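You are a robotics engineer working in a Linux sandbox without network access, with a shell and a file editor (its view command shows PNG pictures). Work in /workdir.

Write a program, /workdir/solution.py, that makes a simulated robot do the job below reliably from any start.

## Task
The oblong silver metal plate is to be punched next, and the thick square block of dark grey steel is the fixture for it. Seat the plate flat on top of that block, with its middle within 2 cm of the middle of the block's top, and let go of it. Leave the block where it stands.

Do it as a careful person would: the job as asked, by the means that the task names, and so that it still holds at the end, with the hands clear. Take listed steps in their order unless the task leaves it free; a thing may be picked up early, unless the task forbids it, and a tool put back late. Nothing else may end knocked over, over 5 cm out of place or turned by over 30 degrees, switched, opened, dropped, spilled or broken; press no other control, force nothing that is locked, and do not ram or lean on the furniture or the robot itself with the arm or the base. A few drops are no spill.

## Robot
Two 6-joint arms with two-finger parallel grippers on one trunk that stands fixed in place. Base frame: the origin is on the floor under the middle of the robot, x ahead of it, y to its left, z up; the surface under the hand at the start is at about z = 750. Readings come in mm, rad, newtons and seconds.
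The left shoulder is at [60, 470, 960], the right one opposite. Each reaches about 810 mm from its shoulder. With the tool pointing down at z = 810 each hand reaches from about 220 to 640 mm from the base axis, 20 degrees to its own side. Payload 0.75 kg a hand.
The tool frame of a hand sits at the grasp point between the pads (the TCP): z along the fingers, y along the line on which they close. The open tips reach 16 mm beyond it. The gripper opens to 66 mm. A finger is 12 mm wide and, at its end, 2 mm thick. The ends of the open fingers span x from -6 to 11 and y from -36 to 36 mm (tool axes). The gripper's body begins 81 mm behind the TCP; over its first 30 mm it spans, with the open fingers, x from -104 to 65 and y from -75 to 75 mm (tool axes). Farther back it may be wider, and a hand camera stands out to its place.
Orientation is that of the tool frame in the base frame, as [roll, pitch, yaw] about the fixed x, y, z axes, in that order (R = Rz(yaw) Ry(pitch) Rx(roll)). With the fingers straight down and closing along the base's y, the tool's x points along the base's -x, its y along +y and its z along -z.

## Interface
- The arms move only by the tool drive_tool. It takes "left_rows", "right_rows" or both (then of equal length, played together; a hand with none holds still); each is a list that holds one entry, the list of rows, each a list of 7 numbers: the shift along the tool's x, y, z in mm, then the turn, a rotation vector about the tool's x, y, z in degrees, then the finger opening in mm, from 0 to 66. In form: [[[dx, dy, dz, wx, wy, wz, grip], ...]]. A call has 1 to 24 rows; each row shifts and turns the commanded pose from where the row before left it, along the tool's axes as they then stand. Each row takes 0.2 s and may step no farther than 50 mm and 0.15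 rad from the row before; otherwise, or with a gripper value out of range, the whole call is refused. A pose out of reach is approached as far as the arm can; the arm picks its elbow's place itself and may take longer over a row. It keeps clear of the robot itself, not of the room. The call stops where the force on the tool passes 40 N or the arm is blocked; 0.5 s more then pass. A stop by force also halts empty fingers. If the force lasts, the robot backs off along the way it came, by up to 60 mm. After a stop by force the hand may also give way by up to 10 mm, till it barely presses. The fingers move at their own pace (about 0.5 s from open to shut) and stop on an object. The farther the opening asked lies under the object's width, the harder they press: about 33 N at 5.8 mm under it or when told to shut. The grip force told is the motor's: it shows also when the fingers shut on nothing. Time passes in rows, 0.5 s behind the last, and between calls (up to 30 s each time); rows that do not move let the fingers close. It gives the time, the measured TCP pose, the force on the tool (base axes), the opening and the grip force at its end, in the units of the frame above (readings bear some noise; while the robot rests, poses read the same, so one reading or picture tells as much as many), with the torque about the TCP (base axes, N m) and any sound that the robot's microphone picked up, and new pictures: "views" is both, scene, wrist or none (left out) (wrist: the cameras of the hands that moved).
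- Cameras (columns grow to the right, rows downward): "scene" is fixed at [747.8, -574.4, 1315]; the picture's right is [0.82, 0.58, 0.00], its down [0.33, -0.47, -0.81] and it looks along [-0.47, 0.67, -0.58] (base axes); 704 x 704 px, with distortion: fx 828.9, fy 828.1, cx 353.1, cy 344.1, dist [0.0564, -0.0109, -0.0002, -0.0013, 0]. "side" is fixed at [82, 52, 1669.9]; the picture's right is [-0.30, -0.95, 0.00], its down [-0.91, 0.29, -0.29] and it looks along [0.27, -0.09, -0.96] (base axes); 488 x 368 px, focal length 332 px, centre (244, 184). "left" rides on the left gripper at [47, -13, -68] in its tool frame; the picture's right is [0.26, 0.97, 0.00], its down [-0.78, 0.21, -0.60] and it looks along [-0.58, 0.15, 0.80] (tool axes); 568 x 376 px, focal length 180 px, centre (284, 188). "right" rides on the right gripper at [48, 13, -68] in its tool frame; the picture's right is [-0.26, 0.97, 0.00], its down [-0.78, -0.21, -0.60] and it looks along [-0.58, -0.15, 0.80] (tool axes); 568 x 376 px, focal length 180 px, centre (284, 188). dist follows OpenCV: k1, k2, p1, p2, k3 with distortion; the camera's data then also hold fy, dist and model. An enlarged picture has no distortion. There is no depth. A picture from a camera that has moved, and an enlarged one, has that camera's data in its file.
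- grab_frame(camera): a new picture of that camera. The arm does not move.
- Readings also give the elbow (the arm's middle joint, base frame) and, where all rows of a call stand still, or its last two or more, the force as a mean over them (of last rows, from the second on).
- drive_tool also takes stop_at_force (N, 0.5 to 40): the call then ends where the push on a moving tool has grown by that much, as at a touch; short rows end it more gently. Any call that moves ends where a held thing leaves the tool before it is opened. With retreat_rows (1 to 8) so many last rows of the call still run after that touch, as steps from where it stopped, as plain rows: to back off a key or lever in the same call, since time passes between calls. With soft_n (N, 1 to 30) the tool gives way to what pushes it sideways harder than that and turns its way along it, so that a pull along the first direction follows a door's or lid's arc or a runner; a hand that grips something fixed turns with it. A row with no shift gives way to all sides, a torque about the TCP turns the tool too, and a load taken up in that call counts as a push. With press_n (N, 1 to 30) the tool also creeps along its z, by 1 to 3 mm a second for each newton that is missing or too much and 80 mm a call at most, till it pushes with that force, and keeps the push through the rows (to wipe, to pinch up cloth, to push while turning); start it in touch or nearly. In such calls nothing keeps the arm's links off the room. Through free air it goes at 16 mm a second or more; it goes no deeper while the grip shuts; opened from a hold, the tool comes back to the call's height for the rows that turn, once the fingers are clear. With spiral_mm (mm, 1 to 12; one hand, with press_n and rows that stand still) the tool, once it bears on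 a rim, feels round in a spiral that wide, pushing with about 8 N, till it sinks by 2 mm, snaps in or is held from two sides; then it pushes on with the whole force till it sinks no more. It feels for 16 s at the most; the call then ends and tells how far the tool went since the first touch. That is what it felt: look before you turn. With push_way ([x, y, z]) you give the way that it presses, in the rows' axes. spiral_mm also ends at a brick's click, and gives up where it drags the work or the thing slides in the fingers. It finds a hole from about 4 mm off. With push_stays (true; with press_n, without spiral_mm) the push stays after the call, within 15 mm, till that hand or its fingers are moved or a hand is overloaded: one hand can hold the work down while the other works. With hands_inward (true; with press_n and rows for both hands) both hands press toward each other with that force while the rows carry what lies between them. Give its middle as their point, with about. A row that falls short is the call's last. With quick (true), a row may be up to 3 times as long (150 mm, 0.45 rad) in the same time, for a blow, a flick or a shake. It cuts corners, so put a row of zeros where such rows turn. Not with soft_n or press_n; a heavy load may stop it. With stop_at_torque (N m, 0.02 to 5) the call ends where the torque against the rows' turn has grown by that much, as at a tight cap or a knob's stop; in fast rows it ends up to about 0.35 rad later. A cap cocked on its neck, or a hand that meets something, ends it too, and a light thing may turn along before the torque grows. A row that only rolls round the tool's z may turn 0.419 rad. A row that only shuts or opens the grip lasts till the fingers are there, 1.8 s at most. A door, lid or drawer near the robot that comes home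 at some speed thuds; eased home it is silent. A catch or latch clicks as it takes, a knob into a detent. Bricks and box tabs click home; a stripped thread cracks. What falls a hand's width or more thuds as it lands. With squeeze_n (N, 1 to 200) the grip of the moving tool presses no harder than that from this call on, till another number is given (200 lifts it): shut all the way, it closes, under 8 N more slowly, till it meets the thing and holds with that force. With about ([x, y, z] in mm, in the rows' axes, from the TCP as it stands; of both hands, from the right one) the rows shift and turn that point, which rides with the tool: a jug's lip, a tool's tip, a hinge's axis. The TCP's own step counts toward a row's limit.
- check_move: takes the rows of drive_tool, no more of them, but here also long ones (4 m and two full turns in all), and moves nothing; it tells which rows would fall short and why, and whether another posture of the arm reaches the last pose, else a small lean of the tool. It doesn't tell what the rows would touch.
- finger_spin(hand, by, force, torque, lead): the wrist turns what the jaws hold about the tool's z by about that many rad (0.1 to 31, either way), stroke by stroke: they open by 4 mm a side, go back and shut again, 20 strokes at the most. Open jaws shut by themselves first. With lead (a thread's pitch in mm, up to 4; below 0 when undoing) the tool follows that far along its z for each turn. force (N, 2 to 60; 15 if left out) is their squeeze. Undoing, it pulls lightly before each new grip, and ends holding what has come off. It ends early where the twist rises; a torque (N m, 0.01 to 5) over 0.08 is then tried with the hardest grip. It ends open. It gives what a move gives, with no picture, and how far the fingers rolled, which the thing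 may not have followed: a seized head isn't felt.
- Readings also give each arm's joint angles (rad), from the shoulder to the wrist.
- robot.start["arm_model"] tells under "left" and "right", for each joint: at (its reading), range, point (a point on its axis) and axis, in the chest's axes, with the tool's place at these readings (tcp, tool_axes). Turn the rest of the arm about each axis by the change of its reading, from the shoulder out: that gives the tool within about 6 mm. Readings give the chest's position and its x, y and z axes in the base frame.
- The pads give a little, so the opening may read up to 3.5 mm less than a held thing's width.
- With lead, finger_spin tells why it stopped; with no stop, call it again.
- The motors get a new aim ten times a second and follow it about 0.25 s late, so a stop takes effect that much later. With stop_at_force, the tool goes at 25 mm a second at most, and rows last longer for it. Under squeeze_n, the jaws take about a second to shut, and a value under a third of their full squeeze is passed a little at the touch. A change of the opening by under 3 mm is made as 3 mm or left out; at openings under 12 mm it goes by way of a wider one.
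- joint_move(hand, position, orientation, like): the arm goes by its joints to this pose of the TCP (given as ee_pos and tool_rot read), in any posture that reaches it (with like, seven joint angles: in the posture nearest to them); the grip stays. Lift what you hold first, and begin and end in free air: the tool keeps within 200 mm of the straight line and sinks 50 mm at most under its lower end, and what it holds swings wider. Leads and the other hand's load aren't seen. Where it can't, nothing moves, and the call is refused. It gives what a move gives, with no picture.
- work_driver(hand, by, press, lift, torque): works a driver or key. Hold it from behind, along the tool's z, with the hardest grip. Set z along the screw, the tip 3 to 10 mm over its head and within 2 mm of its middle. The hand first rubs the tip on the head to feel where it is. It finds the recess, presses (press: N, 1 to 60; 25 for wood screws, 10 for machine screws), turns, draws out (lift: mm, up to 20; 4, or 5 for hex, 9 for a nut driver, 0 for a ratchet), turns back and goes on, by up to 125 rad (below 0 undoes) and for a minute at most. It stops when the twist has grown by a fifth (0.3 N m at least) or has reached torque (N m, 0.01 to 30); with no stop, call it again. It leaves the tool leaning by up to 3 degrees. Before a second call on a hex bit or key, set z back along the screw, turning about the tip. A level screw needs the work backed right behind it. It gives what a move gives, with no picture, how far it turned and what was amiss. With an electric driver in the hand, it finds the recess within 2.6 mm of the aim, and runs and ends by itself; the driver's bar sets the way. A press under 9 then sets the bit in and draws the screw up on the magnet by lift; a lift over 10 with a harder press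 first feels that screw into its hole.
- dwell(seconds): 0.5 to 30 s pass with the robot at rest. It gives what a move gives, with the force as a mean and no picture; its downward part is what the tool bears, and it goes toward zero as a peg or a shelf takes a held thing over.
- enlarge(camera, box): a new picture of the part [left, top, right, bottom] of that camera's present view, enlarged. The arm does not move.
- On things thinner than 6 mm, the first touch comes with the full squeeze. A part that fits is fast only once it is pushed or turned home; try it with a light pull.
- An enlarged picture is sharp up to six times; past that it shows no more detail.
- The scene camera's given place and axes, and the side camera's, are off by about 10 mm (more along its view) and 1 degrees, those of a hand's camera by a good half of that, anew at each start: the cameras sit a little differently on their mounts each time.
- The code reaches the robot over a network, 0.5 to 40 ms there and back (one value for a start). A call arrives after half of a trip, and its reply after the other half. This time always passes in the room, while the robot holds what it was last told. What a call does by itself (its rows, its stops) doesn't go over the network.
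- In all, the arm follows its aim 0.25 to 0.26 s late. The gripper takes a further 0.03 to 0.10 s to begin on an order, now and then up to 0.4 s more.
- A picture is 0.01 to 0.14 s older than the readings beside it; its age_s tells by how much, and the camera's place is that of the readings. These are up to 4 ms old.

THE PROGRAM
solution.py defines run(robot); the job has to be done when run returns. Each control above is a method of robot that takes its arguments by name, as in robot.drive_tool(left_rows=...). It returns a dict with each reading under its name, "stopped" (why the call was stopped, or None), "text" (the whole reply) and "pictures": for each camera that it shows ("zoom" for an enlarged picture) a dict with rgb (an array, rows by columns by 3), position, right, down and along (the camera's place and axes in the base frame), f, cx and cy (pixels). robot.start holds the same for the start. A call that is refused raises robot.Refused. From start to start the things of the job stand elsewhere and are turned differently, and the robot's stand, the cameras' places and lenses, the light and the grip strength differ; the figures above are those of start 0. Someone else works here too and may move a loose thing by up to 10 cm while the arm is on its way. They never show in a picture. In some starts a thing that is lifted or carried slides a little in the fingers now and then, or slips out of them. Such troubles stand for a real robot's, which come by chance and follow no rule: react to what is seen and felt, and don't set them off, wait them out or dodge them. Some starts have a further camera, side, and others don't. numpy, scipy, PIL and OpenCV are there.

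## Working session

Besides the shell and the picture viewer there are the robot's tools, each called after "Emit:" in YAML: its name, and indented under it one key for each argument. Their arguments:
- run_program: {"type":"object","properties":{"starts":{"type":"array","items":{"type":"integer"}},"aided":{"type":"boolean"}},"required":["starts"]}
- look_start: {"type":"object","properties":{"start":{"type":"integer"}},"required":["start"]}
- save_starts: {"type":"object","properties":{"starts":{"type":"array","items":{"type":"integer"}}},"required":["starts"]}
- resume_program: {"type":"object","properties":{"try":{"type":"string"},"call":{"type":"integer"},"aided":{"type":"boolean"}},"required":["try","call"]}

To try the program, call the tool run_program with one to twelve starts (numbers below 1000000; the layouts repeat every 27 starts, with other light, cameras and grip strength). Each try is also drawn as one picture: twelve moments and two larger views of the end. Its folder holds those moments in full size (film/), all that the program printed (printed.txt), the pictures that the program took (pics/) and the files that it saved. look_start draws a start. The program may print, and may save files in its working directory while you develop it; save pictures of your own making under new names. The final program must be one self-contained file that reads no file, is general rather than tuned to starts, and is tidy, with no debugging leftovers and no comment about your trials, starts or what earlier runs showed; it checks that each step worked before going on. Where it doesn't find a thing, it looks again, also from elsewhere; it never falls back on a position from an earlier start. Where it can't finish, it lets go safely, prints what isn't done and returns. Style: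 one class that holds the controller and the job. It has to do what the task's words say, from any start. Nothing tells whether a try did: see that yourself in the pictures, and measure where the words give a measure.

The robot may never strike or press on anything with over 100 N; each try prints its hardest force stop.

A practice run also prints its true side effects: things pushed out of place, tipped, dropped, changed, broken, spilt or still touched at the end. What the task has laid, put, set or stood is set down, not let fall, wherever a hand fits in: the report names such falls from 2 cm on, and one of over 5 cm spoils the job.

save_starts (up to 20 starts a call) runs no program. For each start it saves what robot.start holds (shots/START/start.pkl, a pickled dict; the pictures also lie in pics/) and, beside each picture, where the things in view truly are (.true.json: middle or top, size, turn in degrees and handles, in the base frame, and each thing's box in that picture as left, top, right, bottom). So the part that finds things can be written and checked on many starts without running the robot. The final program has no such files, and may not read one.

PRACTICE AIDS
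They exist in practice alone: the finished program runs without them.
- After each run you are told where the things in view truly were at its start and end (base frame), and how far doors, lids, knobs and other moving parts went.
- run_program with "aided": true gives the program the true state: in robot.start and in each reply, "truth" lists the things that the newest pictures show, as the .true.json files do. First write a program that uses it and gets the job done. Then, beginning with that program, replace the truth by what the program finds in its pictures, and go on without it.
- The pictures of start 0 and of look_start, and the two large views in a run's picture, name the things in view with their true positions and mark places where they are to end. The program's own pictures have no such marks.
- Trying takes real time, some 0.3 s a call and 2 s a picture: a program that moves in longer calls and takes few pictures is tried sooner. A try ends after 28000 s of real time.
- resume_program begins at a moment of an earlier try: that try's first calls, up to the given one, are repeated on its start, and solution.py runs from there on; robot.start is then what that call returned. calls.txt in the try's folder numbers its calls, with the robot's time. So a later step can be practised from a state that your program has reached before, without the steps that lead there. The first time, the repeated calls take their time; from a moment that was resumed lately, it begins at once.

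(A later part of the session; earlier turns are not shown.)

```bash
cd /workdir; cat dev/sol.py
```

```text
"""Seat the oblong metal plate in the pocket of the steel punching block.

Lengths are in mm. A pose is a 4 x 4 matrix in the base frame; that of the plate or the block sits at the middle
of its top. An edge model is an array whose rows hold a point, the edge's direction, its normal, and the sign of
the step in brightness along that normal (0: either).
"""
from itertools import islice
from types import SimpleNamespace

import cv2
import numpy as np
from scipy.ndimage import gaussian_filter1d
from scipy.spatial import Delaunay
from scipy.spatial.transform import Rotation

UP = np.array([0.0, 0.0, 1.0])
TABLE = 750.0
PLATE, PLATE_THICK, ENGRAVED = np.array([40.0, 41.5]), 4.5, 29.3
FINDERS = np.array([[-10.3, 10.3, 0], [10.3, 10.3, 0], [10.3, -10.3, 0]])  # the three squares engraved on the plate
RINGS = ((4.35, 1), (3.07, -1), (1.72, 1))
BLOCK, BLOCK_HIGH, POCKET, POCKET_DEEP, POCKET_BORDER = 72.0, 20.0, 42.0, 2.5, 46.4
FEWEST_EDGES = 18  # edge points that a fit needs

HANDS = ("left", "right")
JOINTS = [0, 1, 3, 4, 5, 6]  # waist, shoulder, elbow, forearm roll, wrist pitch, wrist roll
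SHOULDER, ELBOW, FOREARM, WRIST_PITCH = 1, 2, 3, 4
FRICTION = np.array([2, 15, 5, 4, 4, 4]) * 1e-3  # how far a moving joint trails its aim, rad
WRIST = (0, 0, -200)  # where the wrist's axes meet, tool frame
FINGERTIP = np.array([5.0, 0.0, 16.0])  # the corner that a leaning hand touches with, tool frame
PLATE_BODY = np.array([[x, y, z] for x in (-21.2, 21.2) for y in (-22, 22) for z in (0, -PLATE_THICK)])
FINGER_BODY = np.array([[x, y, z] for xs, ys, z in (((-7, 7), (-1.5, 3.5), 17), ((-24, 17), (-1.5, 24), -29)) for x in xs for y in ys])
GRIPPER_BODY = np.array([[x, y, z] for x in (-104, -20, 65) for y in range(-75, 76, 25) for z in (-81, -111)])
PLINTH_FRONT, PLINTH_TOP = 181.0, 825.0  # the robot's own base plate
PRESSING_ROOM = 35.0  # needed over it, since a pressing hand is aimed well below where it is
LEANS = np.radians([0, 10, 15, 20, 25, 30, 35, 40, 45])
FINE_STRAIN = 1.3  # beyond this an arm is too stretched for seating the plate
CLEAR_LEANS = np.radians([14, 34])  # outside these the hand's camera has a poor view of the block
DIP = np.radians(6)  # how far the plate's far edge hangs as it is lowered
FINGERS_DOWN = np.diag([-1.0, 1.0, -1.0, 1.0])
OPEN, AJAR = 66.0, 56.0
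HOVER = 100.0


def frame(R, p=(0, 0, 0)):
    T = np.eye(4)
    T[:3, :3], T[:3, 3] = R, p
    return T


def turn(w):
    return Rotation.from_rotvec(w).as_matrix()


def level(x, y, z, yaw=0.0):
    return frame(turn(UP * yaw), (x, y, z))


def quarter(k):
    return level(0, 0, 0, k * np.pi / 2)


def pitched(angle):
    """The turn that dips the x axis by this angle."""
    return frame(turn([0, angle, 0]))


def apply(T, X):
    return np.asarray(X, float) @ T[:3, :3].T + T[:3, 3]


def relative(A, B):
    """Pose B as seen from A."""
    return np.linalg.inv(A) @ B


def difference(A, B):
    """The shift and the turn, in base axes, that take pose B to pose A."""
    return np.r_[A[:3, 3] - B[:3, 3], Rotation.from_matrix(A[:3, :3] @ B[:3, :3].T).as_rotvec()]


def apart(A, B):
    return np.linalg.norm(A[:2, 3] - B[:2, 3])


def yaw_of(T):
    return np.arctan2(T[1, 0], T[0, 0])


def tilt_of(T):
    return np.degrees(np.arccos(np.clip(T[2, 2], -1, 1)))


def squared(T, like):
    """T, turned by quarters to face most nearly as the other pose does."""
    return T @ quarter(round(yaw_of(relative(T, like)) / (np.pi / 2)))


def damped_step(J, wanted, weights, costs):
    """The change of the joints that gives most of the wanted motion for the least of their own."""
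    J = J * weights[:, None]
    return np.linalg.solve(J.T @ J + np.diag(costs ** 2.0), J.T @ (weights * wanted))


def spread(half, step):
    return np.arange(-round(half / step), round(half / step) + 1) * step


def project(pic, X):
    d = np.asarray(X) - pic["position"]
    depth = d @ pic["along"]
    x, y = d @ pic["right"] / np.maximum(depth, 5), d @ pic["down"] / np.maximum(depth, 5)
    if pic.get("dist") is not None:
        k1, k2, p1, p2, k3 = pic["dist"]
        r = np.minimum(x * x + y * y, 1.0)
        x, y = x * k + 2 * p1 * x * y + p2 * (r + 2 * x * x), y * k + 2 * p2 * x * y + p1 * (r + 2 * y * y)
    uv = np.stack([pic["cx"] - 0.5 + pic["f"] * x, pic["cy"] - 0.5 + pic.get("fy", pic["f"]) * y], -1)
    return np.where(depth[..., None] < 5, -1e4, uv)


def inside(pic, uv):
    return ((uv >= 1) & (uv <= np.array(pic["rgb"].shape[1::-1]) - 2)).all(-1)


def camera_pose(pic):
    return frame(np.stack([pic["right"], pic["down"], pic["along"]], 1), pic["position"])


def resolution(pic, T):
    """Pixels per millimetre at T."""
    return pic["f"] / max((T[:3, 3] - pic["position"]) @ pic["along"], 5)


def shade(pic, uv, blur):
    """The logarithm of the brightness at these pixels."""
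    grey = pic["rgb"].mean(2, dtype=np.float32)
    if blur > 0.4:
        grey = cv2.GaussianBlur(grey, (0, 0), min(blur, 12))
    return np.log(cv2.remap(grey, uv.astype(np.float32), None, cv2.INTER_LINEAR, borderMode=cv2.BORDER_REPLICATE) + 15)


def top_view(pic, T, half, step):
    """The plane z = 0 of T as the picture shows it, rows along y and columns along x, and where it is in view."""
    x, y = np.meshgrid(spread(half, step), spread(half, step))
    uv = project(pic, apply(T, np.stack([x, y, 0 * x], -1)))
    return shade(pic, uv, 0.35 * step * resolution(pic, T)), inside(pic, uv)


def variance(view, size):
    return np.maximum(cv2.blur(view ** 2, (size, size)) - cv2.blur(view, (size, size)) ** 2, 0)


def side_steps(view, step, half, span, slack):
    """For a square round each pixel: the fall and the rise in brightness going outward over each of its sides."""
    steps, long, thick, shift = [], round(2 * span / step) | 1, 2 * round(slack / step) + 1, round(half / step)
    for axis, order, size, kernel in ((1, (1, 0), (1, long), (1, thick)), (0, (0, 1), (long, 1), (thick, 1))):
        slope = cv2.blur(cv2.Sobel(view, cv2.CV_32F, *order, scale=0.25), size)
        rising, falling = (cv2.dilate(s, np.ones(kernel, np.uint8)) for s in (slope, -slope))
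        steps += [np.roll([falling, rising], -shift, axis + 1), np.roll([rising, falling], shift, axis + 1)]
    return np.maximum(steps, 0)


def rate_plate(views, step, slack):
    """How much each pixel of a top view looks like the middle of a small even square with a darker field on it."""
    sides = side_steps(views[0], step, PLATE.mean() / 2, 13, slack)
    edges = np.vstack([np.maximum(sides[:, 0], 0.5 * sides[:, 1]), side_steps(views[0], step, ENGRAVED / 2, 13, 1.5)[:, 1]])
    return (edges / (edges + 0.03)).prod(0) ** 0.25 * np.exp(-variance(views[0], 21) / 0.2 ** 2)


def rate_block(views, step, slack):
    """How much each pixel looks like the middle of an even, darker box with a pocket, in views at its top and its foot."""
    sides = np.maximum(side_steps(views[0], step, BLOCK / 2, 30, slack), 0.7 * side_steps(views[1], step, BLOCK / 2, 30, slack))
    edge, pocket = np.maximum(0.5 * sides[:, 0], sides[:, 1]), side_steps(views[0], step, POCKET / 2, 18, slack).max(1)
    shape = (edge / (edge + 0.2)).prod(0) ** 0.25 * (0.5 + (pocket / (pocket + 0.02)).mean(0))
    return shape * (0.2 + np.exp(-variance(views[0], 41) / 0.3 ** 2))


def find_squares(pic, centre, half, heights, rate, slack, step=1.5):
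    """Level poses round centre at which the picture may show the thing, the likeliest first."""
    views, seen = zip(*(top_view(pic, level(*centre, z), half, step) for z in heights))
    n, found, best = len(views[0]), [], []
    for yaw in range(0, 90, 5):
        M = cv2.getRotationMatrix2D(((n - 1) / 2,) * 2, yaw, 1)
        rating = rate([cv2.warpAffine(view, M, (n, n), borderMode=cv2.BORDER_REPLICATE) for view in views], step, slack)
        rating *= cv2.warpAffine(seen[0].astype(np.float32), M, (n, n))
        peaks = np.argwhere((rating == cv2.dilate(rating, np.ones((9, 9), np.uint8))) & (rating > 0.1))
        for row, column in sorted(peaks, key=lambda peak: -rating[tuple(peak)])[:40]:
            spot = (np.array([column, row]) - (n - 1) / 2) * step
            found.append((rating[row, column], level(*centre, heights[0], np.radians(yaw)) @ level(*spot, 0)))
    for _, T in sorted(found, key=lambda candidate: -candidate[0]):
        if all(apart(T, other) > 16 for other in best):
            best.append(T)
            yield T


def square_edges(half, z, count, sign, span=0.85, centre=(0, 0)):
    rows = []
    for normal in np.array([[1, 0], [0, 1], [-1, 0], [0, -1]]):
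        along = np.array([-normal[1], normal[0]])
        for s in np.linspace(-span, span, count):
            rows.append([*(centre + (normal + s * along) * half), z, *along, 0, *normal, 0, sign])
    return np.array(rows, float)


def find_edges(pic, T, edges, reach):
    """For each edge point: how far along its normal the picture's edge lies, and how strong it is (nan: not in view)."""
    res = resolution(pic, T)
    step = max(reach / 16, 0.35 / res)
    s = spread(reach + 3.5 * step, step)
    point, along, normal = (edges[:, None, None, i:i + 3] for i in (0, 3, 6))
    uv = project(pic, apply(T, point + s[:, None] * normal + np.linspace(-0.6, 0.6, 5)[:, None, None] * along))
    line = shade(pic, uv.reshape(len(edges), -1, 2), 0.5 * step * res).reshape(len(edges), 5, -1).mean(1)
    line = gaussian_filter1d(line, 1.0, axis=1)
    rise = line[:, 4:] - line[:, :-4]
    rise = np.where(edges[:, 9:] == 0, abs(rise), rise * edges[:, 9:])
    before, here, after, s = rise[:, :-2], rise[:, 1:-1], rise[:, 2:], s[3:-3]
    strength = np.where((here >= before) & (here > after), np.maximum(here, 0), 0)
    offset = s + step * np.clip(0.5 * (before - after) / np.minimum(before - 2 * here + after, -1e-9), -1, 1)
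    best = np.arange(len(edges)), np.argmax(np.sqrt(strength) * np.exp(-0.7 * (s / reach) ** 2), 1)
    return offset[best], np.where(inside(pic, uv).all((1, 2)), strength[best], np.nan)


def solve_pose(pic, T, edges, offset, strength, scale, prior):
    """Move T till the edges lie at these offsets. Also gives 1 for each edge that fits, 0 or nan for the others."""
    points, res = edges[:, :3] + offset[:, None] * edges[:, 6:9], resolution(pic, T)
    target = project(pic, apply(T, points))
    along = project(pic, apply(T, points + 0.1 * edges[:, 3:6])) - target
    normal = along[:, ::-1] * [1, -1] / (np.linalg.norm(along, axis=1, keepdims=True) + 1e-9)

    def misses(x):
        M = T @ frame(turn(x[:3] / 30), x[3:])
        miss = ((project(pic, apply(M, edges[:, :3])) - target) * normal).sum(1) / max(scale * res, 0.5)
        return M, np.r_[miss, 10 * np.cross(M[:3, 2], prior[:3, 2]), 0.05 * (M[:3, 3] - prior[:3, 3])]

    x, n = np.zeros(6), len(edges)
    M, miss = misses(x)
    J = np.stack([misses(d)[1] - miss for d in np.eye(6) * 0.01], 1) / 0.01
    for soft in (5, 2.5, 1.5, 1, 1):
        weight = np.r_[np.clip(np.nan_to_num(strength) / 0.04, 0, 1) / (1 + (miss[:n] / soft) ** 2) ** 1.5, np.ones(6)]
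        x -= np.linalg.solve(J.T @ (J * weight[:, None]) + 1e-3 * np.eye(6), J.T @ (weight * miss))
        M, miss = misses(x)
    return M, np.where(np.isnan(strength), np.nan, (abs(miss[:n]) < 2) & (strength > 0.012))


def fit_edges(pic, T, edges, reaches, prior):
    fits = np.zeros(len(edges))
    for reach in reaches if len(edges) >= FEWEST_EDGES else ():
        T, fits = solve_pose(pic, T, edges, *find_edges(pic, T, edges, reach), 0.2 * reach, prior)
    return T, fits


def fit_finders(pic, T, wide, step=0.3):
    """The plate's pose within wide of T, from its three engraved squares, or None."""
    d = np.maximum.outer(abs(spread(5, step)), abs(spread(5, step)))
    finder = cv2.GaussianBlur(-sum(sign * (d < half) for half, sign in RINGS).astype(np.float32), (0, 0), 0.8)
    view, seen = top_view(pic, T, wide + 18, step)
    match = cv2.matchTemplate(view, finder, cv2.TM_CCOEFF_NORMED) * seen[len(d) // 2:-(len(d) // 2), len(d) // 2:-(len(d) // 2)]
    match = np.pad(match, 50)
    near = cv2.dilate(match, np.ones((17, 17), np.uint8))
    corners = [np.round(apply(quarter(k), FINDERS)[:, 1::-1] / step).astype(int) for k in range(4)]
    total = np.array([np.prod([np.roll(np.maximum(near, 0), -c, (0, 1)) for c in three], 0) for three in corners])
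    k, *middle = np.unravel_index(total.argmax(), total.shape)
    if total.max() < 0.25 ** 3:
        return None
    spots = []
    for row, column in middle + corners[k]:
        peak = cv2.minMaxLoc(match[row - 8:row + 9, column - 8:column + 9])[3]
        spots.append([*(np.array([column - 8, row - 8]) + peak - (len(match) - 1) / 2) * step, 0])
    across = np.subtract(spots[1], spots[0]) + turn(UP * -np.pi / 2) @ np.subtract(spots[1], spots[2])
    guess = level(*np.mean(spots[::2], 0), np.arctan2(across[1], across[0]))
    marks = np.vstack([square_edges(half, 0, 3, sign, 0.55, c[:2]) for c in FINDERS for half, sign in RINGS])
    shifts = np.repeat(apply(np.linalg.inv(guess), spots) - FINDERS, len(marks) // 3, 0)
    prior = T @ guess
    T = solve_pose(pic, prior, marks, (shifts * marks[:, 6:9]).sum(1), np.ones(len(marks)), 0.4, prior)[0]
    T, fits = fit_edges(pic, T, marks, (0.9, 0.7, 0.5, 0.4), prior)
    return T if np.nansum(fits) > 0.88 * len(marks) and tilt_of(T) < 50 else None


def fit_plate(pic, T, wide):
    """The plate's pose within wide of T or of a place somewhat nearer to the camera or farther from it, or None."""
    poses = (fit_finders(pic, level(*nearer * (pic["position"] - T[:3, 3])) @ T, wide) for nearer in (0, 0.15, -0.17))
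    return next((pose for pose in poses if pose is not None), None)


def block_edges(pic, T, screens):
    """The block's outer edges and those of its pocket, as far as the camera sees them past these convex bodies."""
    eye, half = apply(np.linalg.inv(T), pic["position"]), BLOCK / 2
    foot = square_edges(half, -BLOCK_HIGH, 10, 0, 0.93)
    outer = [square_edges(half - 0.15, -0.15, 14, 0, 0.93), foot[foot[:, 6:9] @ eye > half + 0.15 * eye[2]]]
    for corner in np.array([[1, 1, 0], [1, -1, 0], [-1, 1, 0], [-1, -1, 0]]) * half:
        if (np.sign(corner) * eye > half + 0.15 * eye[2]).any():
            across = np.cross(UP, corner - eye)
            outer.append([[*(corner - z * UP), *UP, *across / np.linalg.norm(across), 0] for z in np.linspace(3, 17, 4)])
    lip, floor = square_edges(POCKET / 2, 0, 9, 0), square_edges(POCKET / 2, -POCKET_DEEP, 9, -1)
    facing = POCKET / 2 - lip[:, 6:9] @ eye > 0.35 * eye[2]
    lip[facing, 9] = 1
    groups = [np.vstack(outer), np.vstack([square_edges(POCKET_BORDER / 2, 0, 9, 1), lip, floor[facing]])]
    for corners in screens:
        outline = Delaunay(project(pic, corners))
        groups = [edges[outline.find_simplex(project(pic, apply(T, edges[:, :3]))) < 0] for edges in groups]
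    return groups


def search_edges(pic, T, edges, wide, deep, step=2.0):
    """The few poses within wide of T at which most of the edges lie on steps in brightness."""
    sigma = max(0.55 * step * resolution(pic, T), 0.6)
    grey = cv2.GaussianBlur(np.log(pic["rgb"].mean(2, dtype=np.float32) + 15), (0, 0), sigma)
    slope = np.dstack([cv2.Sobel(grey, cv2.CV_32F, *order, scale=0.3 * sigma) for order in ((1, 0), (0, 1))])
    along = project(pic, apply(T, edges[:, :3] + 0.1 * edges[:, 3:6])) - project(pic, apply(T, edges[:, :3]))
    along /= np.linalg.norm(along, axis=1, keepdims=True) + 1e-9
    distance = np.linalg.norm(T[:3, 3] - pic["position"])
    ray = (T[:3, 3] - pic["position"]) / distance
    side = np.cross(ray, pic["down"]) / np.linalg.norm(np.cross(ray, pic["down"]))
    shifts = np.stack(np.meshgrid(spread(wide, step), spread(wide, step), spread(wide + 4, step * distance / 45)), -1)
    shifts = shifts.reshape(-1, 3) @ np.array([side, np.cross(ray, side), ray])
    shifts = shifts[abs(shifts[:, 2]) <= deep]
    found, best = [], []
    for yaw in spread(0.12, step / 35):
        M = T @ level(0, 0, 0, yaw)
        g = cv2.remap(slope, project(pic, apply(M, edges[:, :3]) + shifts[:, None]).astype(np.float32), None, cv2.INTER_LINEAR)
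        rise = abs(g[..., 0] * along[:, 1] - g[..., 1] * along[:, 0]) - abs((g * along).sum(2))
        score = (np.maximum(rise, 0) / (abs(rise) + 0.25)).mean(1)
        found += [(score[i], level(*shifts[i]) @ M) for i in np.argsort(-score)[:100]]
    for _, M in sorted(found, key=lambda candidate: -candidate[0]):
        spots = project(pic, apply(M, edges[::7, :3]))
        if len(best) < 4 and all(abs(spots - other).max() > 5 * sigma for _, other in best):
            best.append((M, spots))
    return [M for M, _ in best]


def fit_block(pic, T, wide, deep, screens):
    """The block's pose within wide of T and within deep of its height, or None."""
    outer, pocket = block_edges(pic, T, screens)
    if len(outer) < FEWEST_EDGES:
        return None
    best, most = None, -np.inf
    for guess in [T, *search_edges(pic, T, np.vstack([outer, pocket[pocket[:, 2] == 0][::2]]), wide, deep)]:
        M = fit_edges(pic, guess, block_edges(pic, guess, screens)[0], (4, 2.8, 1.8, 1.2), guess)[0]
        outer, pocket = block_edges(pic, M, screens)
        M, fits = fit_edges(pic, M, np.vstack([outer, pocket]), (0.9, 0.7), guess)
        weights = np.r_[np.ones(len(outer)), np.full(len(pocket), 0.4)]  # glare can wash the pocket's edges out
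        good, bad = weights @ (fits == 1), weights @ (fits == 0)
        sound = np.nansum(fits[:len(outer)]) > max(0.55 * len(outer), FEWEST_EDGES) and good > 2.1 * bad
        score = good - 1.5 * bad - 2 * tilt_of(relative(T, M))
        if sound and score > most and tilt_of(M) < 12 and abs(M[2, 3] - T[2, 3]) < deep + 2:
            best, most = M, score
    return best


def find_fingers(shots):
    """How far from their drawn place the open fingertips lie in these (picture, tool pose) pairs, and how clearly."""
    points, outward = [], []
    for side in (1, -1):
        near, far = np.array([5, side * OPEN / 2, 16]), np.array([-5, side * OPEN / 2, 16])
        for start, run, out in ((near, far - near, (0, -side, 0)), (far, (-6.7, 1.8 * side, -18), (0, -side, 0)),
                                (near + (0, 2 * side, 0), (3.8, 7.7 * side, -18), (1, 0, 0.3))):
            points += [start + s * np.array(run) for s in np.linspace(0.08, 0.92, 8)]
            outward += [out] * 8
    points, outward, shift = np.array(points), 0.5 * np.array(outward), np.array([4.0, 0, 0])
    for half, step in ((15, 1.0), (1.2, 0.2)):
        tries = shift + np.stack(np.meshgrid(*[spread(half, step)] * 3), -1).reshape(-1, 3)
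        score = np.zeros(len(tries))
        for pic, tool in shots:
            finger, behind = (shade(pic, project(pic, apply(tool, tries[:, None] + X)), 0.3 * resolution(pic, tool))
                              for X in (points - outward, points + outward))
            step = behind - finger
            score += (np.where(step > 0, step, -0.5 * step) / (abs(step) + 0.3)).mean(1) / len(shots)
        shift = tries[score.argmax()]
    return shift, score.max()
```

```bash
cd /workdir; sed -n 1,420p dev/cls.py
```

```text
class PlateSeater:
    """Finds the plate and the block, lowers the plate into the block's pocket and works it home."""

    def __init__(self, robot):
        self.robot, self.now = robot, robot.start
        self.pictures = dict(robot.start["pictures"])
        self.known = {"plate": None, "block": None}
        self.held = None  # the plate's pose in the tool frame while it is gripped
        self.arms = {}
        chest = frame(np.array(self.now["chest axes"]).T, self.now["chest position"])
        for hand in HANDS:
            model = self.now["arm_model"][hand]
            at, axes = np.array(model["at"])[JOINTS], np.array(model["axis"])[JOINTS] @ chest[:3, :3].T
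            self.arm = self.arms[hand] = SimpleNamespace(
                name=hand, at=at, aim=at, free=4.5, grip=OPEN, tip=FINGERTIP, limits=np.array(model["range"])[JOINTS],
                points=apply(chest, model["point"])[JOINTS], axes=axes / np.linalg.norm(axes, axis=1, keepdims=True),
                tool=chest @ frame(Rotation.from_matrix(np.array(model["tool_axes"]).T).as_matrix(), model["tcp"]))
            self.arm.mount = relative(self.pose(), camera_pose(self.pictures[hand]))
            self.arm.shots = [(self.pictures[hand], self.pose())]

    # The working arm's geometry

    def reading(self, name):
        return self.now[f"{self.arm.name}_{name}"]

    def pose(self):
        return frame(Rotation.from_euler("xyz", self.reading("tool_rot")).as_matrix(), self.reading("ee_pos"))

    def forward(self, q, point=(0, 0, 0)):
        """The tool's pose at these joint angles, and the Jacobian of one of its points."""
        arm, T, axes, points = self.arm, np.eye(4), [], []
        for axis, pivot, R in zip(arm.axes, arm.points, turn(arm.axes * (q - arm.at)[:, None])):
            axes.append(T[:3, :3] @ axis)
            points.append(apply(T, pivot))
            T = T @ frame(R, pivot - R @ pivot)
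        T = T @ arm.tool
        return T, np.hstack([np.cross(axes, apply(T, point) - points), axes]).T

    def joints(self):
        """The joint angles that agree best with both their own readings and the tool's."""
        read, weights = np.array(self.reading("joint angles"))[JOINTS], np.array([1, 1, 1, 200, 200, 200])
        T, J = self.forward(read)
        return read + damped_step(J, difference(self.pose(), T), weights, np.full(6, 200))

    def push(self):
        """The downward force that the shoulder works with, against its own friction and whatever the hand bears on."""
        way = self.forward(self.joints(), WRIST)[1][:3, SHOULDER]
        return way @ self.reading("ft_force") / way[2]

    def posture(self, T):
        """The joint angles for this tool pose, with the elbow up and the wrist bent down, or None."""
        arm = self.arm
        to, start = T[:2, 3] - arm.points[0, :2], arm.tool[:2, 3] - arm.points[0, :2]
        q = np.array([arm.at[0] + arm.axes[0, 2] * np.angle(complex(*to) / complex(*start)), 0.6, 1.3, 0, 1, 0])
        F, J = self.forward(q)
        q[-1] = yaw_of(relative(F, T)) * (J[3:, -1] @ F[:3, 2])
        for _ in range(25):
            F, J = self.forward(q)
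            step = np.linalg.lstsq(J, difference(T, F), rcond=None)[0]
            if abs(step).max() < 1e-5:
                free = ((q > arm.limits[:, 0] + 0.06) & (q < arm.limits[:, 1] - 0.06)).all()
                return q if free and q[WRIST_PITCH] > 0.15 and abs(q[FOREARM]) < 1.6 else None
            q = q + step * min(1, 0.3 / abs(step).max())
        return None

    def reach(self, T, lean, back=0):
        """The tool pose that puts the fingertips at T, or so far back from it, leaning along its x."""
        return T @ pitched(-lean) @ FINGERS_DOWN @ level(*(-self.arm.tip - back * UP))

    def strain(self, T):
        """How awkward this tool pose is for the arm; infinite where it is out of reach or too near the plinth."""
        q, body = self.posture(T), apply(T, GRIPPER_BODY)
        room = body[body[:, 0] < PLINTH_FRONT + 15, 2].min(initial=np.inf) - PLINTH_TOP
        if q is None or room < 15:
            return np.inf
        lean = np.radians(tilt_of(T @ FINGERS_DOWN))
        bend = lean + 4 * abs(lean - np.clip(lean, *CLEAR_LEANS)) + 0.2 * abs(q[FOREARM]) + 0.05 * abs(q[-1])
        stretch = 1.2 * max(1.3 - q[ELBOW], 0) + 4 * max(0.9 - q[ELBOW], 0) + 3 * max(0.35 - q[WRIST_PITCH], 0)
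        return bend + stretch + 0.025 * max(PRESSING_ROOM - room, 0)

    def stances(self, T, back=0, dip=0.0):
        """The strain of reaching for T with each lean from each of its four sides."""
        return {(lean, k): self.strain(self.reach(T @ quarter(k), lean - dip, back)) for lean in LEANS for k in range(4)}

    def stance(self, T, back=0):
        """The easiest lean for reaching for T, and the quarter turn to go with it."""
        stances = self.stances(T, back)
        if min(stances.values()) == np.inf:
            raise RuntimeError("a thing lies out of reach")
        return min(stances, key=stances.get)

    def distance(self, hand, T):
        return np.linalg.norm(T[:2, 3] - self.arms[hand].points[SHOULDER, :2])

    # Moving

    def send(self, aims):
        """Command the joints to these aims in turn, in rows of the size that the robot takes."""
        arm, steps = self.arm, []
        for start, aim in zip([arm.aim, *aims], aims):
            shift, swing = np.linalg.norm((self.forward(start)[1] @ (aim - start)).reshape(2, 3), axis=1)
            count = int(max(shift / 36, swing / 0.11, abs(aim - start).max() / 0.12)) + 1
            steps += list(np.linspace(start, aim, count + 1)[1:])
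        for i in range(0, len(steps), 24):
            poses = [self.forward(q)[0] for q in [arm.aim, *steps[i:i + 24]]]
            rows = [[*D[:3, 3].tolist(), *Rotation.from_matrix(D[:3, :3]).as_rotvec(degrees=True).tolist(), arm.grip]
                    for D in map(relative, poses, poses[1:])]
            self.now = self.robot.drive_tool(**{f"{arm.name}_rows": [rows]})
            arm.aim = self.joints() if self.now["stopped"] else steps[i:i + 24][-1]
            if self.held is not None:
                self.known["plate"] = self.pose() @ self.held
            if self.now["stopped"]:
                raise RuntimeError(f"the arm was stopped: {self.now['stopped']}")

    def move(self, T):
        """Take the tool straight to T, each joint's aim ahead of it by what its friction takes."""
        start, goal = self.joints(), self.posture(T)
        if goal is None:
            raise RuntimeError("a pose is out of reach")
        line = np.linspace(self.pose()[:3, 3], T[:3, 3], int(np.linalg.norm(difference(T, self.pose())[:3]) / 25) + 3)
        last, ahead, aims = start, self.arm.aim - start, []
        for q, place in zip(np.linspace(start, goal, len(line))[1:], line[1:]):
            for _ in range(3):
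                F, J = self.forward(q)
                q[:3] += np.linalg.solve(J[:3, :3], place - F[:3, 3])
            wanted = np.where(abs(q - last) > 4e-4, np.sign(q - last) * FRICTION, ahead)
            aims += [last + wanted] * int(abs(wanted - ahead).max() > 0.012) + [q + wanted]
            last, ahead = q, wanted
        self.send(aims + aims[-1:])
        self.arm.aim, self.arm.free = self.joints() + ahead, np.clip(self.push(), 4.5, 8)
        if np.linalg.norm(difference(T, self.pose())[:3]) > 25:
            raise RuntimeError("the hand fell short of its place")

    def creep(self, T, point, tolerance, newtons=4, steps=14):
        """Lead a point of the tool to its place in T by small steps, never upward, and pressing down only so hard.

        The tolerances hold along the hand's heading, across it and downward. True if the hand bears on something.
        """
        axes, arm = turn(UP * yaw_of(T @ FINGERS_DOWN)), self.arm
        for _ in range(steps):
            error, spare = difference(T @ level(*point), self.pose() @ level(*point)), arm.free + newtons - self.push()
            error[2] = min(error[2], 0) if spare > 0 else 0
            if (abs(error[:3] @ axes) < tolerance).all() and abs(error[5]) < 0.009:
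                break
            wanted = np.r_[axes @ np.clip(0.6 * error[:3] @ axes, -2, 2), 0.6 * error[3:]]
            wanted[2] = max(wanted[2], -0.5 - 0.3 * max(spare, 0))
            J, weights = self.forward(self.joints(), point)[1], np.array([1, 1, 1, 25, 25, 60])
            step = damped_step(J, wanted, weights, np.array([30, 30, 30, 8, 8, 8]))
            if step[SHOULDER] < 0:  # turning the shoulder back would first have to undo its large friction
                step = damped_step(J, wanted, weights, np.array([30, 1e5, 30, 8, 8, 8]))
            self.send([arm.aim + step])
        return self.push() > arm.free + newtons / 2

    def lift(self, height):
        """Raise the hand by the shoulder alone, so that it scrapes along nothing."""
        q = self.joints()
        q[SHOULDER] += height / self.forward(q)[1][2, SHOULDER] - FRICTION[SHOULDER]
        self.send([q])

        if opening != self.arm.grip:
            self.arm.grip, self.held = float(opening), None
            self.send([self.arm.aim] * 2)

    def let_go(self):
        self.set_grip(np.round(self.reading("opening")) + 8)
        self.lift(25)

    def holding(self):
        return self.held is not None and self.reading("opening") > 2.5

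    def park(self, hand):
        """Take a hand up and out to its own side."""
        self.arm = self.arms[hand]
        side = self.arm.points[SHOULDER, 1]
        if self.pose()[2, 3] < TABLE + 140:
            self.lift(TABLE + 160 - self.pose()[2, 3])
        if self.pose()[1, 3] / side < 0.9:
            self.move(self.reach(level(390, side, TABLE + 235), 0))

    def work_with(self, hand):
        self.park(HANDS[hand == "left"])
        self.arm = self.arms[hand]

    # Seeing

    def grab(self, camera):
        pic = self.robot.grab_frame(camera=camera)["pictures"][camera]
        if camera in HANDS and self.arm.grip == OPEN:
            self.arm.shots.append((pic, self.tool_in(pic)))
        return pic

    def tool_in(self, pic):
        """Where the tool was when its camera took this picture."""
        return camera_pose(pic) @ np.linalg.inv(self.arm.mount)

    def zoom(self, camera, T, radius):
        """An enlarged picture of the disc of this radius round T."""
        view = self.pictures[camera]
        if camera in HANDS:
            view = dict(view, **dict(zip(("right", "down", "along", "position"), (self.pose() @ self.arm.mount)[:3].T)))
        size = np.array(view["rgb"].shape[1::-1])
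        rim = project(view, [apply(T @ quarter(k / 2), (radius, 0, 0)) for k in range(8)])
        half = np.clip((np.ptp(rim, axis=0) / size).max(), 1 / 6, 1) * size / 2
        middle = np.clip((rim.min(0) + rim.max(0)) / 2, half, size - half)
        box = [int(round(edge)) for edge in (*(middle - half), *(middle + half))]
        return self.robot.enlarge(camera=camera, box=box)["pictures"]["zoom"]

    def measure(self, camera, thing, guess, wide):
        """Note the pose of the thing within wide of the guess, and of the plate if that is near. Gives what was seen."""
        pic, seen, screens = self.zoom(camera, guess, wide + (28 if thing == "plate" else 52)), {}, []
        plate = guess if thing == "plate" else self.known["plate"]
        if plate is not None and apart(plate, guess) < 70:
            seen["plate"] = fit_plate(pic, plate, wide + 8)
            screens.append(apply(plate if seen["plate"] is None else seen["plate"], PLATE_BODY))
        if camera in HANDS:
            finger = FINGER_BODY + (0, self.reading("opening") / 2, 0)
            screens += [apply(self.tool_in(pic), finger * (1, side, 1) + self.arm.tip - FINGERTIP) for side in (1, -1)]
        if thing == "block":
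            seen["block"] = fit_block(pic, guess, wide, 7 if self.held is not None else wide + 4, screens)
        seen = {name: T for name, T in seen.items() if T is not None}
        self.known.update(seen)
        if self.held is not None and camera in HANDS and "plate" in seen:
            self.held = relative(self.tool_in(pic), seen["plate"])
        return seen

    def look(self, thing, wide, *also):
        """Measure the thing again with the hand's camera, where it was last seen."""
        seen = self.measure(self.arm.name, thing, self.known[thing], wide)
        for name in (thing, *also):
            if name not in seen:
                raise RuntimeError(f"the {name} is not seen where it was")

    def search(self, camera, thing, centre, half):
        """Try the likeliest spots round centre in a new picture. True if the thing is at one of them."""
        heights, rate = ([TABLE + 5], rate_plate) if thing == "plate" else ([TABLE + BLOCK_HIGH, TABLE], rate_block)
        spots = find_squares(self.grab(camera), centre, half, heights, rate, 4.5 if camera in HANDS else 1.5)
        near = (T for T in spots if T[0, 3] > PLINTH_FRONT - 20 and min(self.distance(hand, T) for hand in HANDS) < 760)
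        return any(thing in self.measure(camera, thing, T, 14) for T in islice(near, 6))

    def lookouts(self):
        """The fixed cameras, the same with the arms aside, and last each hand's camera from place to place."""
        fixed = [(camera, (450, 0), 620) for camera in ("scene", "side") if camera in self.pictures]
        yield from fixed
        for hand in HANDS:
            self.park(hand)
        yield from fixed
        for hand, side in zip(HANDS, (1, -1)):
            self.work_with(hand)
            for x, y in ((330, 300), (330, 30), (520, 80), (520, 350)):
                self.move(self.reach(level(x, y * side, TABLE + 10), np.radians(25), 170))
                yield hand, (x, y * side), 220

    def locate(self, thing):
        if not any(self.search(camera, thing, centre, half) for camera, centre, half in self.lookouts()):
            raise RuntimeError(f"the {thing} is nowhere to be seen")

    def inspect(self, thing):
        """Bring the hand's camera over the thing and measure it; forget its place if it is not about there."""
        T = self.known[thing]
        T = level(*T[:2, 3], TABLE + (BLOCK_HIGH if apart(T, self.known["block"]) < 45 else 5), yaw_of(T))
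        self.known[thing] = None
        lean, k = self.stance(T, HOVER)
        self.move(self.reach(T @ quarter(k), lean, HOVER))
        if not (self.search(self.arm.name, thing, T[:2, 3], 180) or thing in self.measure(self.arm.name, thing, T, 18)):
            raise RuntimeError(f"the {thing} is not seen where it was")

    # The job

    def grips(self, hand):
        """The cost of each lean and side with which this hand could take the plate and seat it, or pass it on."""
        self.arm, plate, block = self.arms[hand], self.known["plate"], self.known["block"]
        seats, hovers, costs = self.stances(block, dip=DIP), self.stances(plate, HOVER), {}
        for (lean, k), strain in self.stances(plate).items():
            seat = min(seats[lean, side] for side in range(4))
            tips = apply(relative(block, plate @ quarter(k)), [[x, y, 0] for x in (-18, 8) for y in (-38, 38)])
            blocked = ((abs(tips[:, :2]) < BLOCK / 2 + 3).all(1) & (tips[:, 2] < -6)).any()
            lengthwise = k % 2 == 0
            costs[lean, k] = max(strain, hovers[lean, k]) + (seat if seat < FINE_STRAIN else 2.5) + 3 * lengthwise + 6 * blocked
        return costs

    def survey(self):
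        """Find both things, choose the hand, and let its camera measure them and its own fingertips."""
        for thing in self.known:
            if self.known[thing] is None:
                self.locate(thing)
        plate, block = self.known["plate"], self.known["block"]
        self.work_with(min(HANDS, key=lambda hand: min(self.grips(hand).values())))
        for thing in ("plate", "block") if apart(plate, block) < 100 else ("block", "plate"):
            if thing == "plate" or self.distance(self.arm.name, block) < 700:
                self.inspect(thing)
        self.arm.tip = FINGERTIP + find_fingers(self.arm.shots[-4:])[0]

    def on_block(self):
        """The plate's pose on the block, turned by quarters to its nearest fit."""
        return squared(relative(self.known["block"], self.known["plate"]), np.eye(4))

    def over_pocket(self):
        T = self.on_block()
        return abs(T[:2, 3]).max() < 9 and abs(T[2, 3]) < 10 and abs(yaw_of(T)) < np.radians(6)

    def seated(self):
        T = self.on_block()
        return abs(T[:2, 3]).max() < 3 and T[2, 3] < PLATE_THICK - 0.35 * POCKET_DEEP and tilt_of(T) < 1.5

    def pick(self):
        """Grip the plate, across its width if that can be done, with a lean that also suits the block."""
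        costs = self.grips(self.arm.name)
        lean, k = min(costs, key=costs.get)
        if costs[lean, k] == np.inf:
            raise RuntimeError("this hand cannot take the plate")

        def grasp(height, back=0):
            return self.reach(self.known["plate"] @ quarter(k) @ level(-4, 0, height), lean, back)

        self.set_grip(AJAR)
        for height, back, wide in ((0, HOVER, 35), (0, 45, 15), (10, 0, 10)):
            self.move(grasp(height, back))
            self.look("plate", wide)
        self.creep(grasp(1), self.arm.tip, (2, 1.5, 2))
        self.creep(grasp(-PLATE_THICK - 4), self.arm.tip, (3, 3, 1), steps=12)
        self.set_grip(0)
        if abs(self.reading("opening") - PLATE[1 - k % 2]) > 3.5:
            self.set_grip(AJAR)
            raise RuntimeError("the fingers did not close on the plate")
        self.held = relative(self.pose(), self.known["plate"])
        self.lift(42)
        self.look("plate", 10)
        if not self.holding():
            raise RuntimeError("the plate did not come up")

    def far_edge(self):
        """The middle of the held plate's far lower edge in the tool frame, with x pointing ahead."""
        return squared(self.held, FINGERS_DOWN) @ level(PLATE[1] / 2, 0, -PLATE_THICK)

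    def offer(self, T, short, height):
        """The tool pose that holds the plate's far edge, dipped, so far short of the pocket wall of a block at T."""
        return T @ level(POCKET / 2 - short, 0, height) @ pitched(DIP) @ np.linalg.inv(self.far_edge())

    def easiest_side(self, T):
        return min((T @ quarter(k) for k in range(4)), key=lambda side: self.strain(self.offer(side, 0, 0)))

    def carry(self):
        """Bring the plate low over the block, wherever that stands by then. False if this grip cannot get it there."""
        for _ in range(3):
            block = self.known["block"] = self.easiest_side(self.known["block"])
            if self.strain(self.offer(block, 0, 0)) > FINE_STRAIN + 0.3:
                return False
            self.move(self.offer(block, 10, 22))
            if "block" in self.measure(self.arm.name, "block", block, 16):
                return True
            if not any(self.search(camera, "block", block[:2, 3], 180) for camera in (self.arm.name, "scene")):
                break
        raise RuntimeError("the block is not seen where it was")

    def lower(self):
        """Put the plate's far edge on the pocket's floor, close to the wall, and let the rest of it down."""
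        self.move(self.offer(self.known["block"], 6, 10))
        for short, height, tolerance in ((3.5, 4, (1.2, 0.5, 1.5)), (3, 2.5, (1.2, 0.5, 1.5)), (2, -POCKET_DEEP - 4, (1.5, 0.8, 1))):
            self.measure(self.arm.name, "block", self.known["block"], 8)
            bears = self.creep(self.offer(self.known["block"], short, height), self.far_edge()[:3, 3], tolerance)
        self.measure(self.arm.name, "block", self.known["block"], 8)
        if not (self.holding() and self.over_pocket() and (bears or self.on_block()[2, 3] < PLATE_THICK + 2)):
            raise RuntimeError("the plate did not come down over the pocket")
        self.let_go()

    def nudge(self, lean, newtons):
        """Push the plate toward its low side with shut fingertips: by its raised edge, or by its top if it is far off."""
        block, plate = self.known["block"], self.on_block()
        slope = plate[:2, 2] if tilt_of(plate) > 1.5 else -plate[:2, 3]
        way = np.sign(slope) * (abs(slope) == abs(slope).max())
        short = -plate[:2, 3] @ way
        spot = block @ level(*(plate[:2, 3] - way * (PLATE[1] / 2 + 5) * (short < 4)), plate[2, 3])
        self.set_grip(0)
        self.move(self.reach(spot @ level(0, 0, 9), lean))
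        if self.creep(self.reach(spot @ level(0, 0, -10), lean), self.arm.tip, (1.5, 1.5, 1), newtons, 24):
            play = 2.2 if way[0] > 0 else 4.5  # ahead of it, the leaning fingers' end already bears on the edge
            slide = block[:3, :3] @ [*way * (short + play), -5]
            self.creep(level(*slide) @ self.pose(), self.arm.tip, (1, 1, 1), newtons, 20)
        self.lift(15)

    def work_home(self):
        """Nudge the plate till it is seen to lie on the pocket's floor."""
        lean, k = self.stance(self.known["block"])
        self.known["block"] = self.known["block"] @ quarter(k)
        for newtons in (4, 5, 6, 8, 10, None):
            self.set_grip(OPEN)
            self.move(self.reach(self.known["block"] @ level(0, 0, 10), lean, 35))
            self.look("block", 15, "plate")
            if self.seated():
                return
            if newtons is None or not self.over_pocket():
                raise RuntimeError("the plate does not lie flat in the pocket")
            self.nudge(lean, newtons)

    def set_aside(self):
        """Lay the held plate on a bright, bare stretch of the table that both hands reach."""
        pic = self.grab("scene")

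        def clutter(T):
            view, seen = top_view(pic, T, 55, 2)
            return np.ptp(view) - view.min() + 0.002 * max(self.distance(hand, T) for hand in HANDS) + 9 * (not seen.all())

        spot = min((level(x, y, TABLE) for x in range(310, 450, 20) for y in range(-140, 141, 20)), key=clutter)
        spot = self.easiest_side(spot @ frame(turn(np.cross(UP, self.known["block"][:3, 2]))))
        for height in (40, 10):
            self.move(self.offer(spot, 0, height))
        if not self.creep(self.offer(spot, 0, -25), self.far_edge()[:3, 3], (9, 9, 1), steps=30):
            raise RuntimeError("the plate did not come to rest on the table")
        self.let_go()

    def free_hand(self):
        """Get the hand empty, open and off the table."""
        if self.pose()[2, 3] < TABLE + 50:
            self.lift(TABLE + 60 - self.pose()[2, 3])
        if self.holding():
            self.set_aside()
        self.set_grip(OPEN)
```

```bash
cd /workdir; sed -n 420,460p dev/cls.py; cat dev/dbg.py; cat dev/showlog.py; cat dev/t28.py; cat dev/mkresume.py
```

```text
        self.set_grip(OPEN)

    def attempt(self):
        """Go on with the job from whatever state it is in. False if the plate was only laid down for a better grip."""
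        self.free_hand()
        self.survey()
        if not self.over_pocket():
            self.pick()
            if not self.carry():
                self.set_aside()
                return False
            self.lower()
        self.work_home()
        return True

    def succeeds(self, step):
        try:
            return step()
        except (RuntimeError, np.linalg.LinAlgError, cv2.error, self.robot.Refused) as setback:
            print(f"Setback: {setback}.")
            return False

    def withdraw(self):
        self.free_hand()
        self.park(self.arm.name)
        return True

    def run(self):
        done = any(self.succeeds(self.attempt) for _ in range(12))
        clear = any(self.succeeds(self.withdraw) for _ in range(3))
        print("The plate is seated in the block." if done else "Not done: the plate is not seated flat in the block.")
        if not clear:
            print("Not done: the hand is not clear of the work.")


def run(robot):
    PlateSeater(robot).run()


import pickle, time, traceback
np.set_printoptions(precision=1, suppress=True, linewidth=220)
LOG, TRUTH, VERBOSE = [], {}, True
import builtins
TRACE = []
def print(*a):
    line = ' '.join(map(str, a)); TRACE.append(line)
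    if line[:1] not in ' [': builtins.print(line)
def eul(T): return np.degrees(Rotation.from_matrix(T[:3, :3]).as_euler('ZYX'))
class Spy:
    def __init__(s, robot): s.r = robot; s.n = 0; s.t = 0; s.note(robot.start)
    def note(s, o):
        for t in o.get('truth', []): TRUTH[t['name']] = t
        s.t = o.get('time', s.t)
    def __getattr__(s, name):
        f = getattr(s.r, name)
        if name in ('start', 'Refused'): return f
        def g(**k):
            o = f(**k); s.n += 1; s.note(o); return o
        return g
def tp():
    if not TRUTH: return ''
    t = TRUTH.get('oblong blank backup plate'); b = TRUTH.get('steel punching block')
    return f"TRUE {t['centre']} {t['yaw']} {t['tilt']} B {b['centre'][:2]} {b['yaw']}" if t and b else ''
def wrap(name, after=None, before=False):
    f = getattr(PlateSeater, name)
    def g(s, *a, **k):
        if before: print(f'[{s.robot.n} {s.robot.t:.0f}s] == {name}', *[x for x in a if isinstance(x, str)], s.arm.name)
        r = f(s, *a, **k)
        if after: after(s, r, *a, **k)
        return r
    setattr(PlateSeater, name, g)
for n in 'locate inspect pick carry lower work_home set_aside withdraw'.split(): wrap(n, before=True)
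def a_zoom(s, pic, cam, T, radius): LOG.append(dict(tag=str(s.robot.n), cam=cam, pic=pic, guess=T, radius=radius, known=dict(s.known), truth=dict(TRUTH)))
wrap('zoom', a_zoom)
def a_grab(s, pic, cam): LOG.append(dict(tag=str(s.robot.n), cam=cam, pic=pic, grab=True, tool=s.tool_in(pic) if cam in HANDS else None, known=dict(s.known), truth=dict(TRUTH)))
wrap('grab', a_grab)
def a_measure(s, seen, cam, thing, guess, wide):
    line = f'  see#{s.robot.n} {cam} {thing}'
    if not seen: line += f' NONE at {guess[:3, 3]}'
    elif len(seen) == 2: D = s.on_block(); line += f' B {seen["block"][:3, 3]} {eul(seen["block"])} rel {D[:3, 3]} {eul(D)}'
    else:
        for n, T in seen.items(): line += f' {n[0].upper()} {T[:3, 3]} {eul(T)}'
    if s.held is not None: line += f' tip {apply(np.linalg.inv(squared(s.held, FINGERS_DOWN)), s.arm.tip)}'
    print(line, tp())
wrap('measure', a_measure)
def a_move(s, r, T):
    e = difference(s.pose(), T)
    if VERBOSE: print('  move', T[:3, 3].round(), 'lean', round(tilt_of(T @ FINGERS_DOWN)), 'miss', e[:3], np.degrees(e[3:]), 'push', round(s.push(), 1), 'F', s.reading('ft_force'))
wrap('move', a_move)
_creep, _send, STEPS, SENDS = PlateSeater.creep, PlateSeater.send, [], []
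def send(s, aims):
    z0, a0 = apply(s.pose(), s.arm.tip)[2], s.arm.aim
    try: _send(s, aims)
    finally:
        SENDS.append(dict(n=s.robot.n, arm=s.arm.name, a0=a0, sent=aims[-1], aim=s.arm.aim, q=s.joints(), F=s.reading('ft_force'), T=s.pose(), many=len(aims)))
    STEPS.append(f"{(s.forward(a0, s.arm.tip)[1] @ (aims[-1] - a0))[2]:.1f}/{apply(s.pose(), s.arm.tip)[2] - z0:.1f}/{s.push():.1f}")
PlateSeater.send = send
def creep(s, T, point, tol, *a, **k):
    n = s.robot.n; STEPS.clear()
    try: r = _creep(s, T, point, tol, *a, **k)
    finally: print(f'    free {s.arm.free:.1f} steps', *STEPS)
    e = difference(T @ level(*point), s.pose() @ level(*point))
    if VERBOSE: print('  creep', s.robot.n - n, r, 'left', e[:3] @ turn(UP * yaw_of(T @ FINGERS_DOWN)), np.degrees(e[3:]), 'F', s.reading('ft_force'))
    return r
PlateSeater.creep = creep
wrap('set_grip', lambda s, r, o: o < 60 and print('  grip', o, s.reading('opening'), s.reading('finger_force')))
_ff = find_fingers
def find_fingers(shots):
    r = _ff(shots); print('  fingers', r[0], round(r[1], 2), 'singles', *[f'{a} {b:.2f}' for a, b in (_ff([x]) for x in shots)]); return r
def run(robot):
    spy = Spy(robot)
    try: PlateSeater(spy).run()
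    except Exception: traceback.print_exc(); print(traceback.format_exc())
    finally:
        print('calls', spy.n, 'time', spy.t); pickle.dump(LOG, open('log.pkl', 'wb')); pickle.dump(SENDS, open('sends.pkl', 'wb')); open('trace.txt', 'w').write('\n'.join(TRACE) + '\n')
import sys,pickle,cv2,numpy as np,glob
sys.path.insert(0,'/workdir/dev')
from mont import mont
ims=[]
for a in sys.argv[1:]:
    run,tags=a.split(':'); log=pickle.load(open(glob.glob(f'runs/{run}/log.pkl')[0],'rb'))
    for l in log:
        if l['tag'] in tags.split(','):
            im=np.ascontiguousarray(l['pic']['rgb'][...,::-1])
            if im.shape[0]>400: im=cv2.resize(im,(376,376),interpolation=cv2.INTER_AREA)
            im=cv2.resize(im,None,fx=.8,fy=.8,interpolation=cv2.INTER_AREA)
            cv2.putText(im,run[4:]+' '+l['tag'],(5,16),0,0.6,(0,255,255),2); ims.append(im)
cv2.imwrite('dev/m1.png',mont(ims,3))
import pickle,time,sys
exec(open('dev/sol.py').read())
np.set_printoptions(precision=1,suppress=True)
L={e['tag']:e for e in pickle.load(open('runs/019_start33/log.pkl','rb'))}
for tag in ('264','270','281'):
    e=L[tag]; pic=e['pic']; G=e['guess']
    for s in (1,.92,.85,.78,.7):
        T=G.copy(); T[:3,3]=pic['position']+s*(G[:3,3]-pic['position'])
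        t=time.time(); r=fit_plate(pic,T,26)
        print(tag,s,T[:3,3],None if r is None else r[:3,3],round(time.time()-t,2))
# usage: mkresume.py run:tag ...  (tag = a work_home look; resume at call tag-1)
import sys,pickle,base64,re,numpy as np
states={}
for a in sys.argv[1:]:
    run,tag=a.split(':'); st=int(run.split('start')[1])
    S=pickle.load(open(f'shots/{st}/start.pkl','rb'))
    S={k:v for k,v in S.items() if k!='truth'}
    S['pictures']={c:dict(p,rgb=p['rgb'].shape) for c,p in S['pictures'].items()}
    e=[e for e in pickle.load(open(f'runs/{run}/log.pkl','rb')) if e['tag']==tag][0]
    sends=[s for s in pickle.load(open(f'runs/{run}/sends.pkl','rb')) if s['n']<int(tag)]
    tr=open(f'runs/{run}/trace.txt').read(); tr=tr[:tr.index(f'see#{tag} ')]
    tip=np.array(re.findall(r'fingers \[([^\]]*)\]',tr)[-1].split(),float)
    states[a]=dict(start=S,known=e['known'],arm=sends[-1]['arm'],aims={s['arm']:s['aim'] for s in sends},tip=tip,pos=sends[-1]['T'][:3,3])
src=open('dev/sol.py').read()+open('dev/cls.py').read()+open('dev/dbg.py').read()
src+=f'''
import base64
STATES=pickle.loads(base64.b64decode({base64.b64encode(pickle.dumps(states))!r}))
def run(robot):
    st=min(STATES.values(),key=lambda s:np.linalg.norm(s['pos']-robot.start[s['arm']+'_ee_pos']))
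    S=st['start']
    for p in S['pictures'].values(): p['rgb']=np.zeros(p['rgb'],np.uint8)
    c=PlateSeater(SimpleNamespace(start=S)); c.robot=spy=Spy(robot); c.now=robot.start; c.known=st['known']
    for h,a in st['aims'].items(): c.arms[h].aim=a
    c.arm=c.arms[st['arm']]; c.arm.tip=FINGERTIP+st['tip']
    try: c.succeeds(c.work_home)
    finally:
        pickle.dump(LOG, open('log.pkl', 'wb')); pickle.dump(SENDS, open('sends.pkl', 'wb')); open('trace.txt', 'w').write('\\n'.join(TRACE) + '\\n')
        for l in TRACE:
            if 'see#' in l: builtins.print(l[l.find(' B '):l.find(' B ')+23],l[l.find('rel'):l.find('TRUE')])
            if '  creep' in l: builtins.print(l[:42])
'''
open('solution.py','w').write(src)
```

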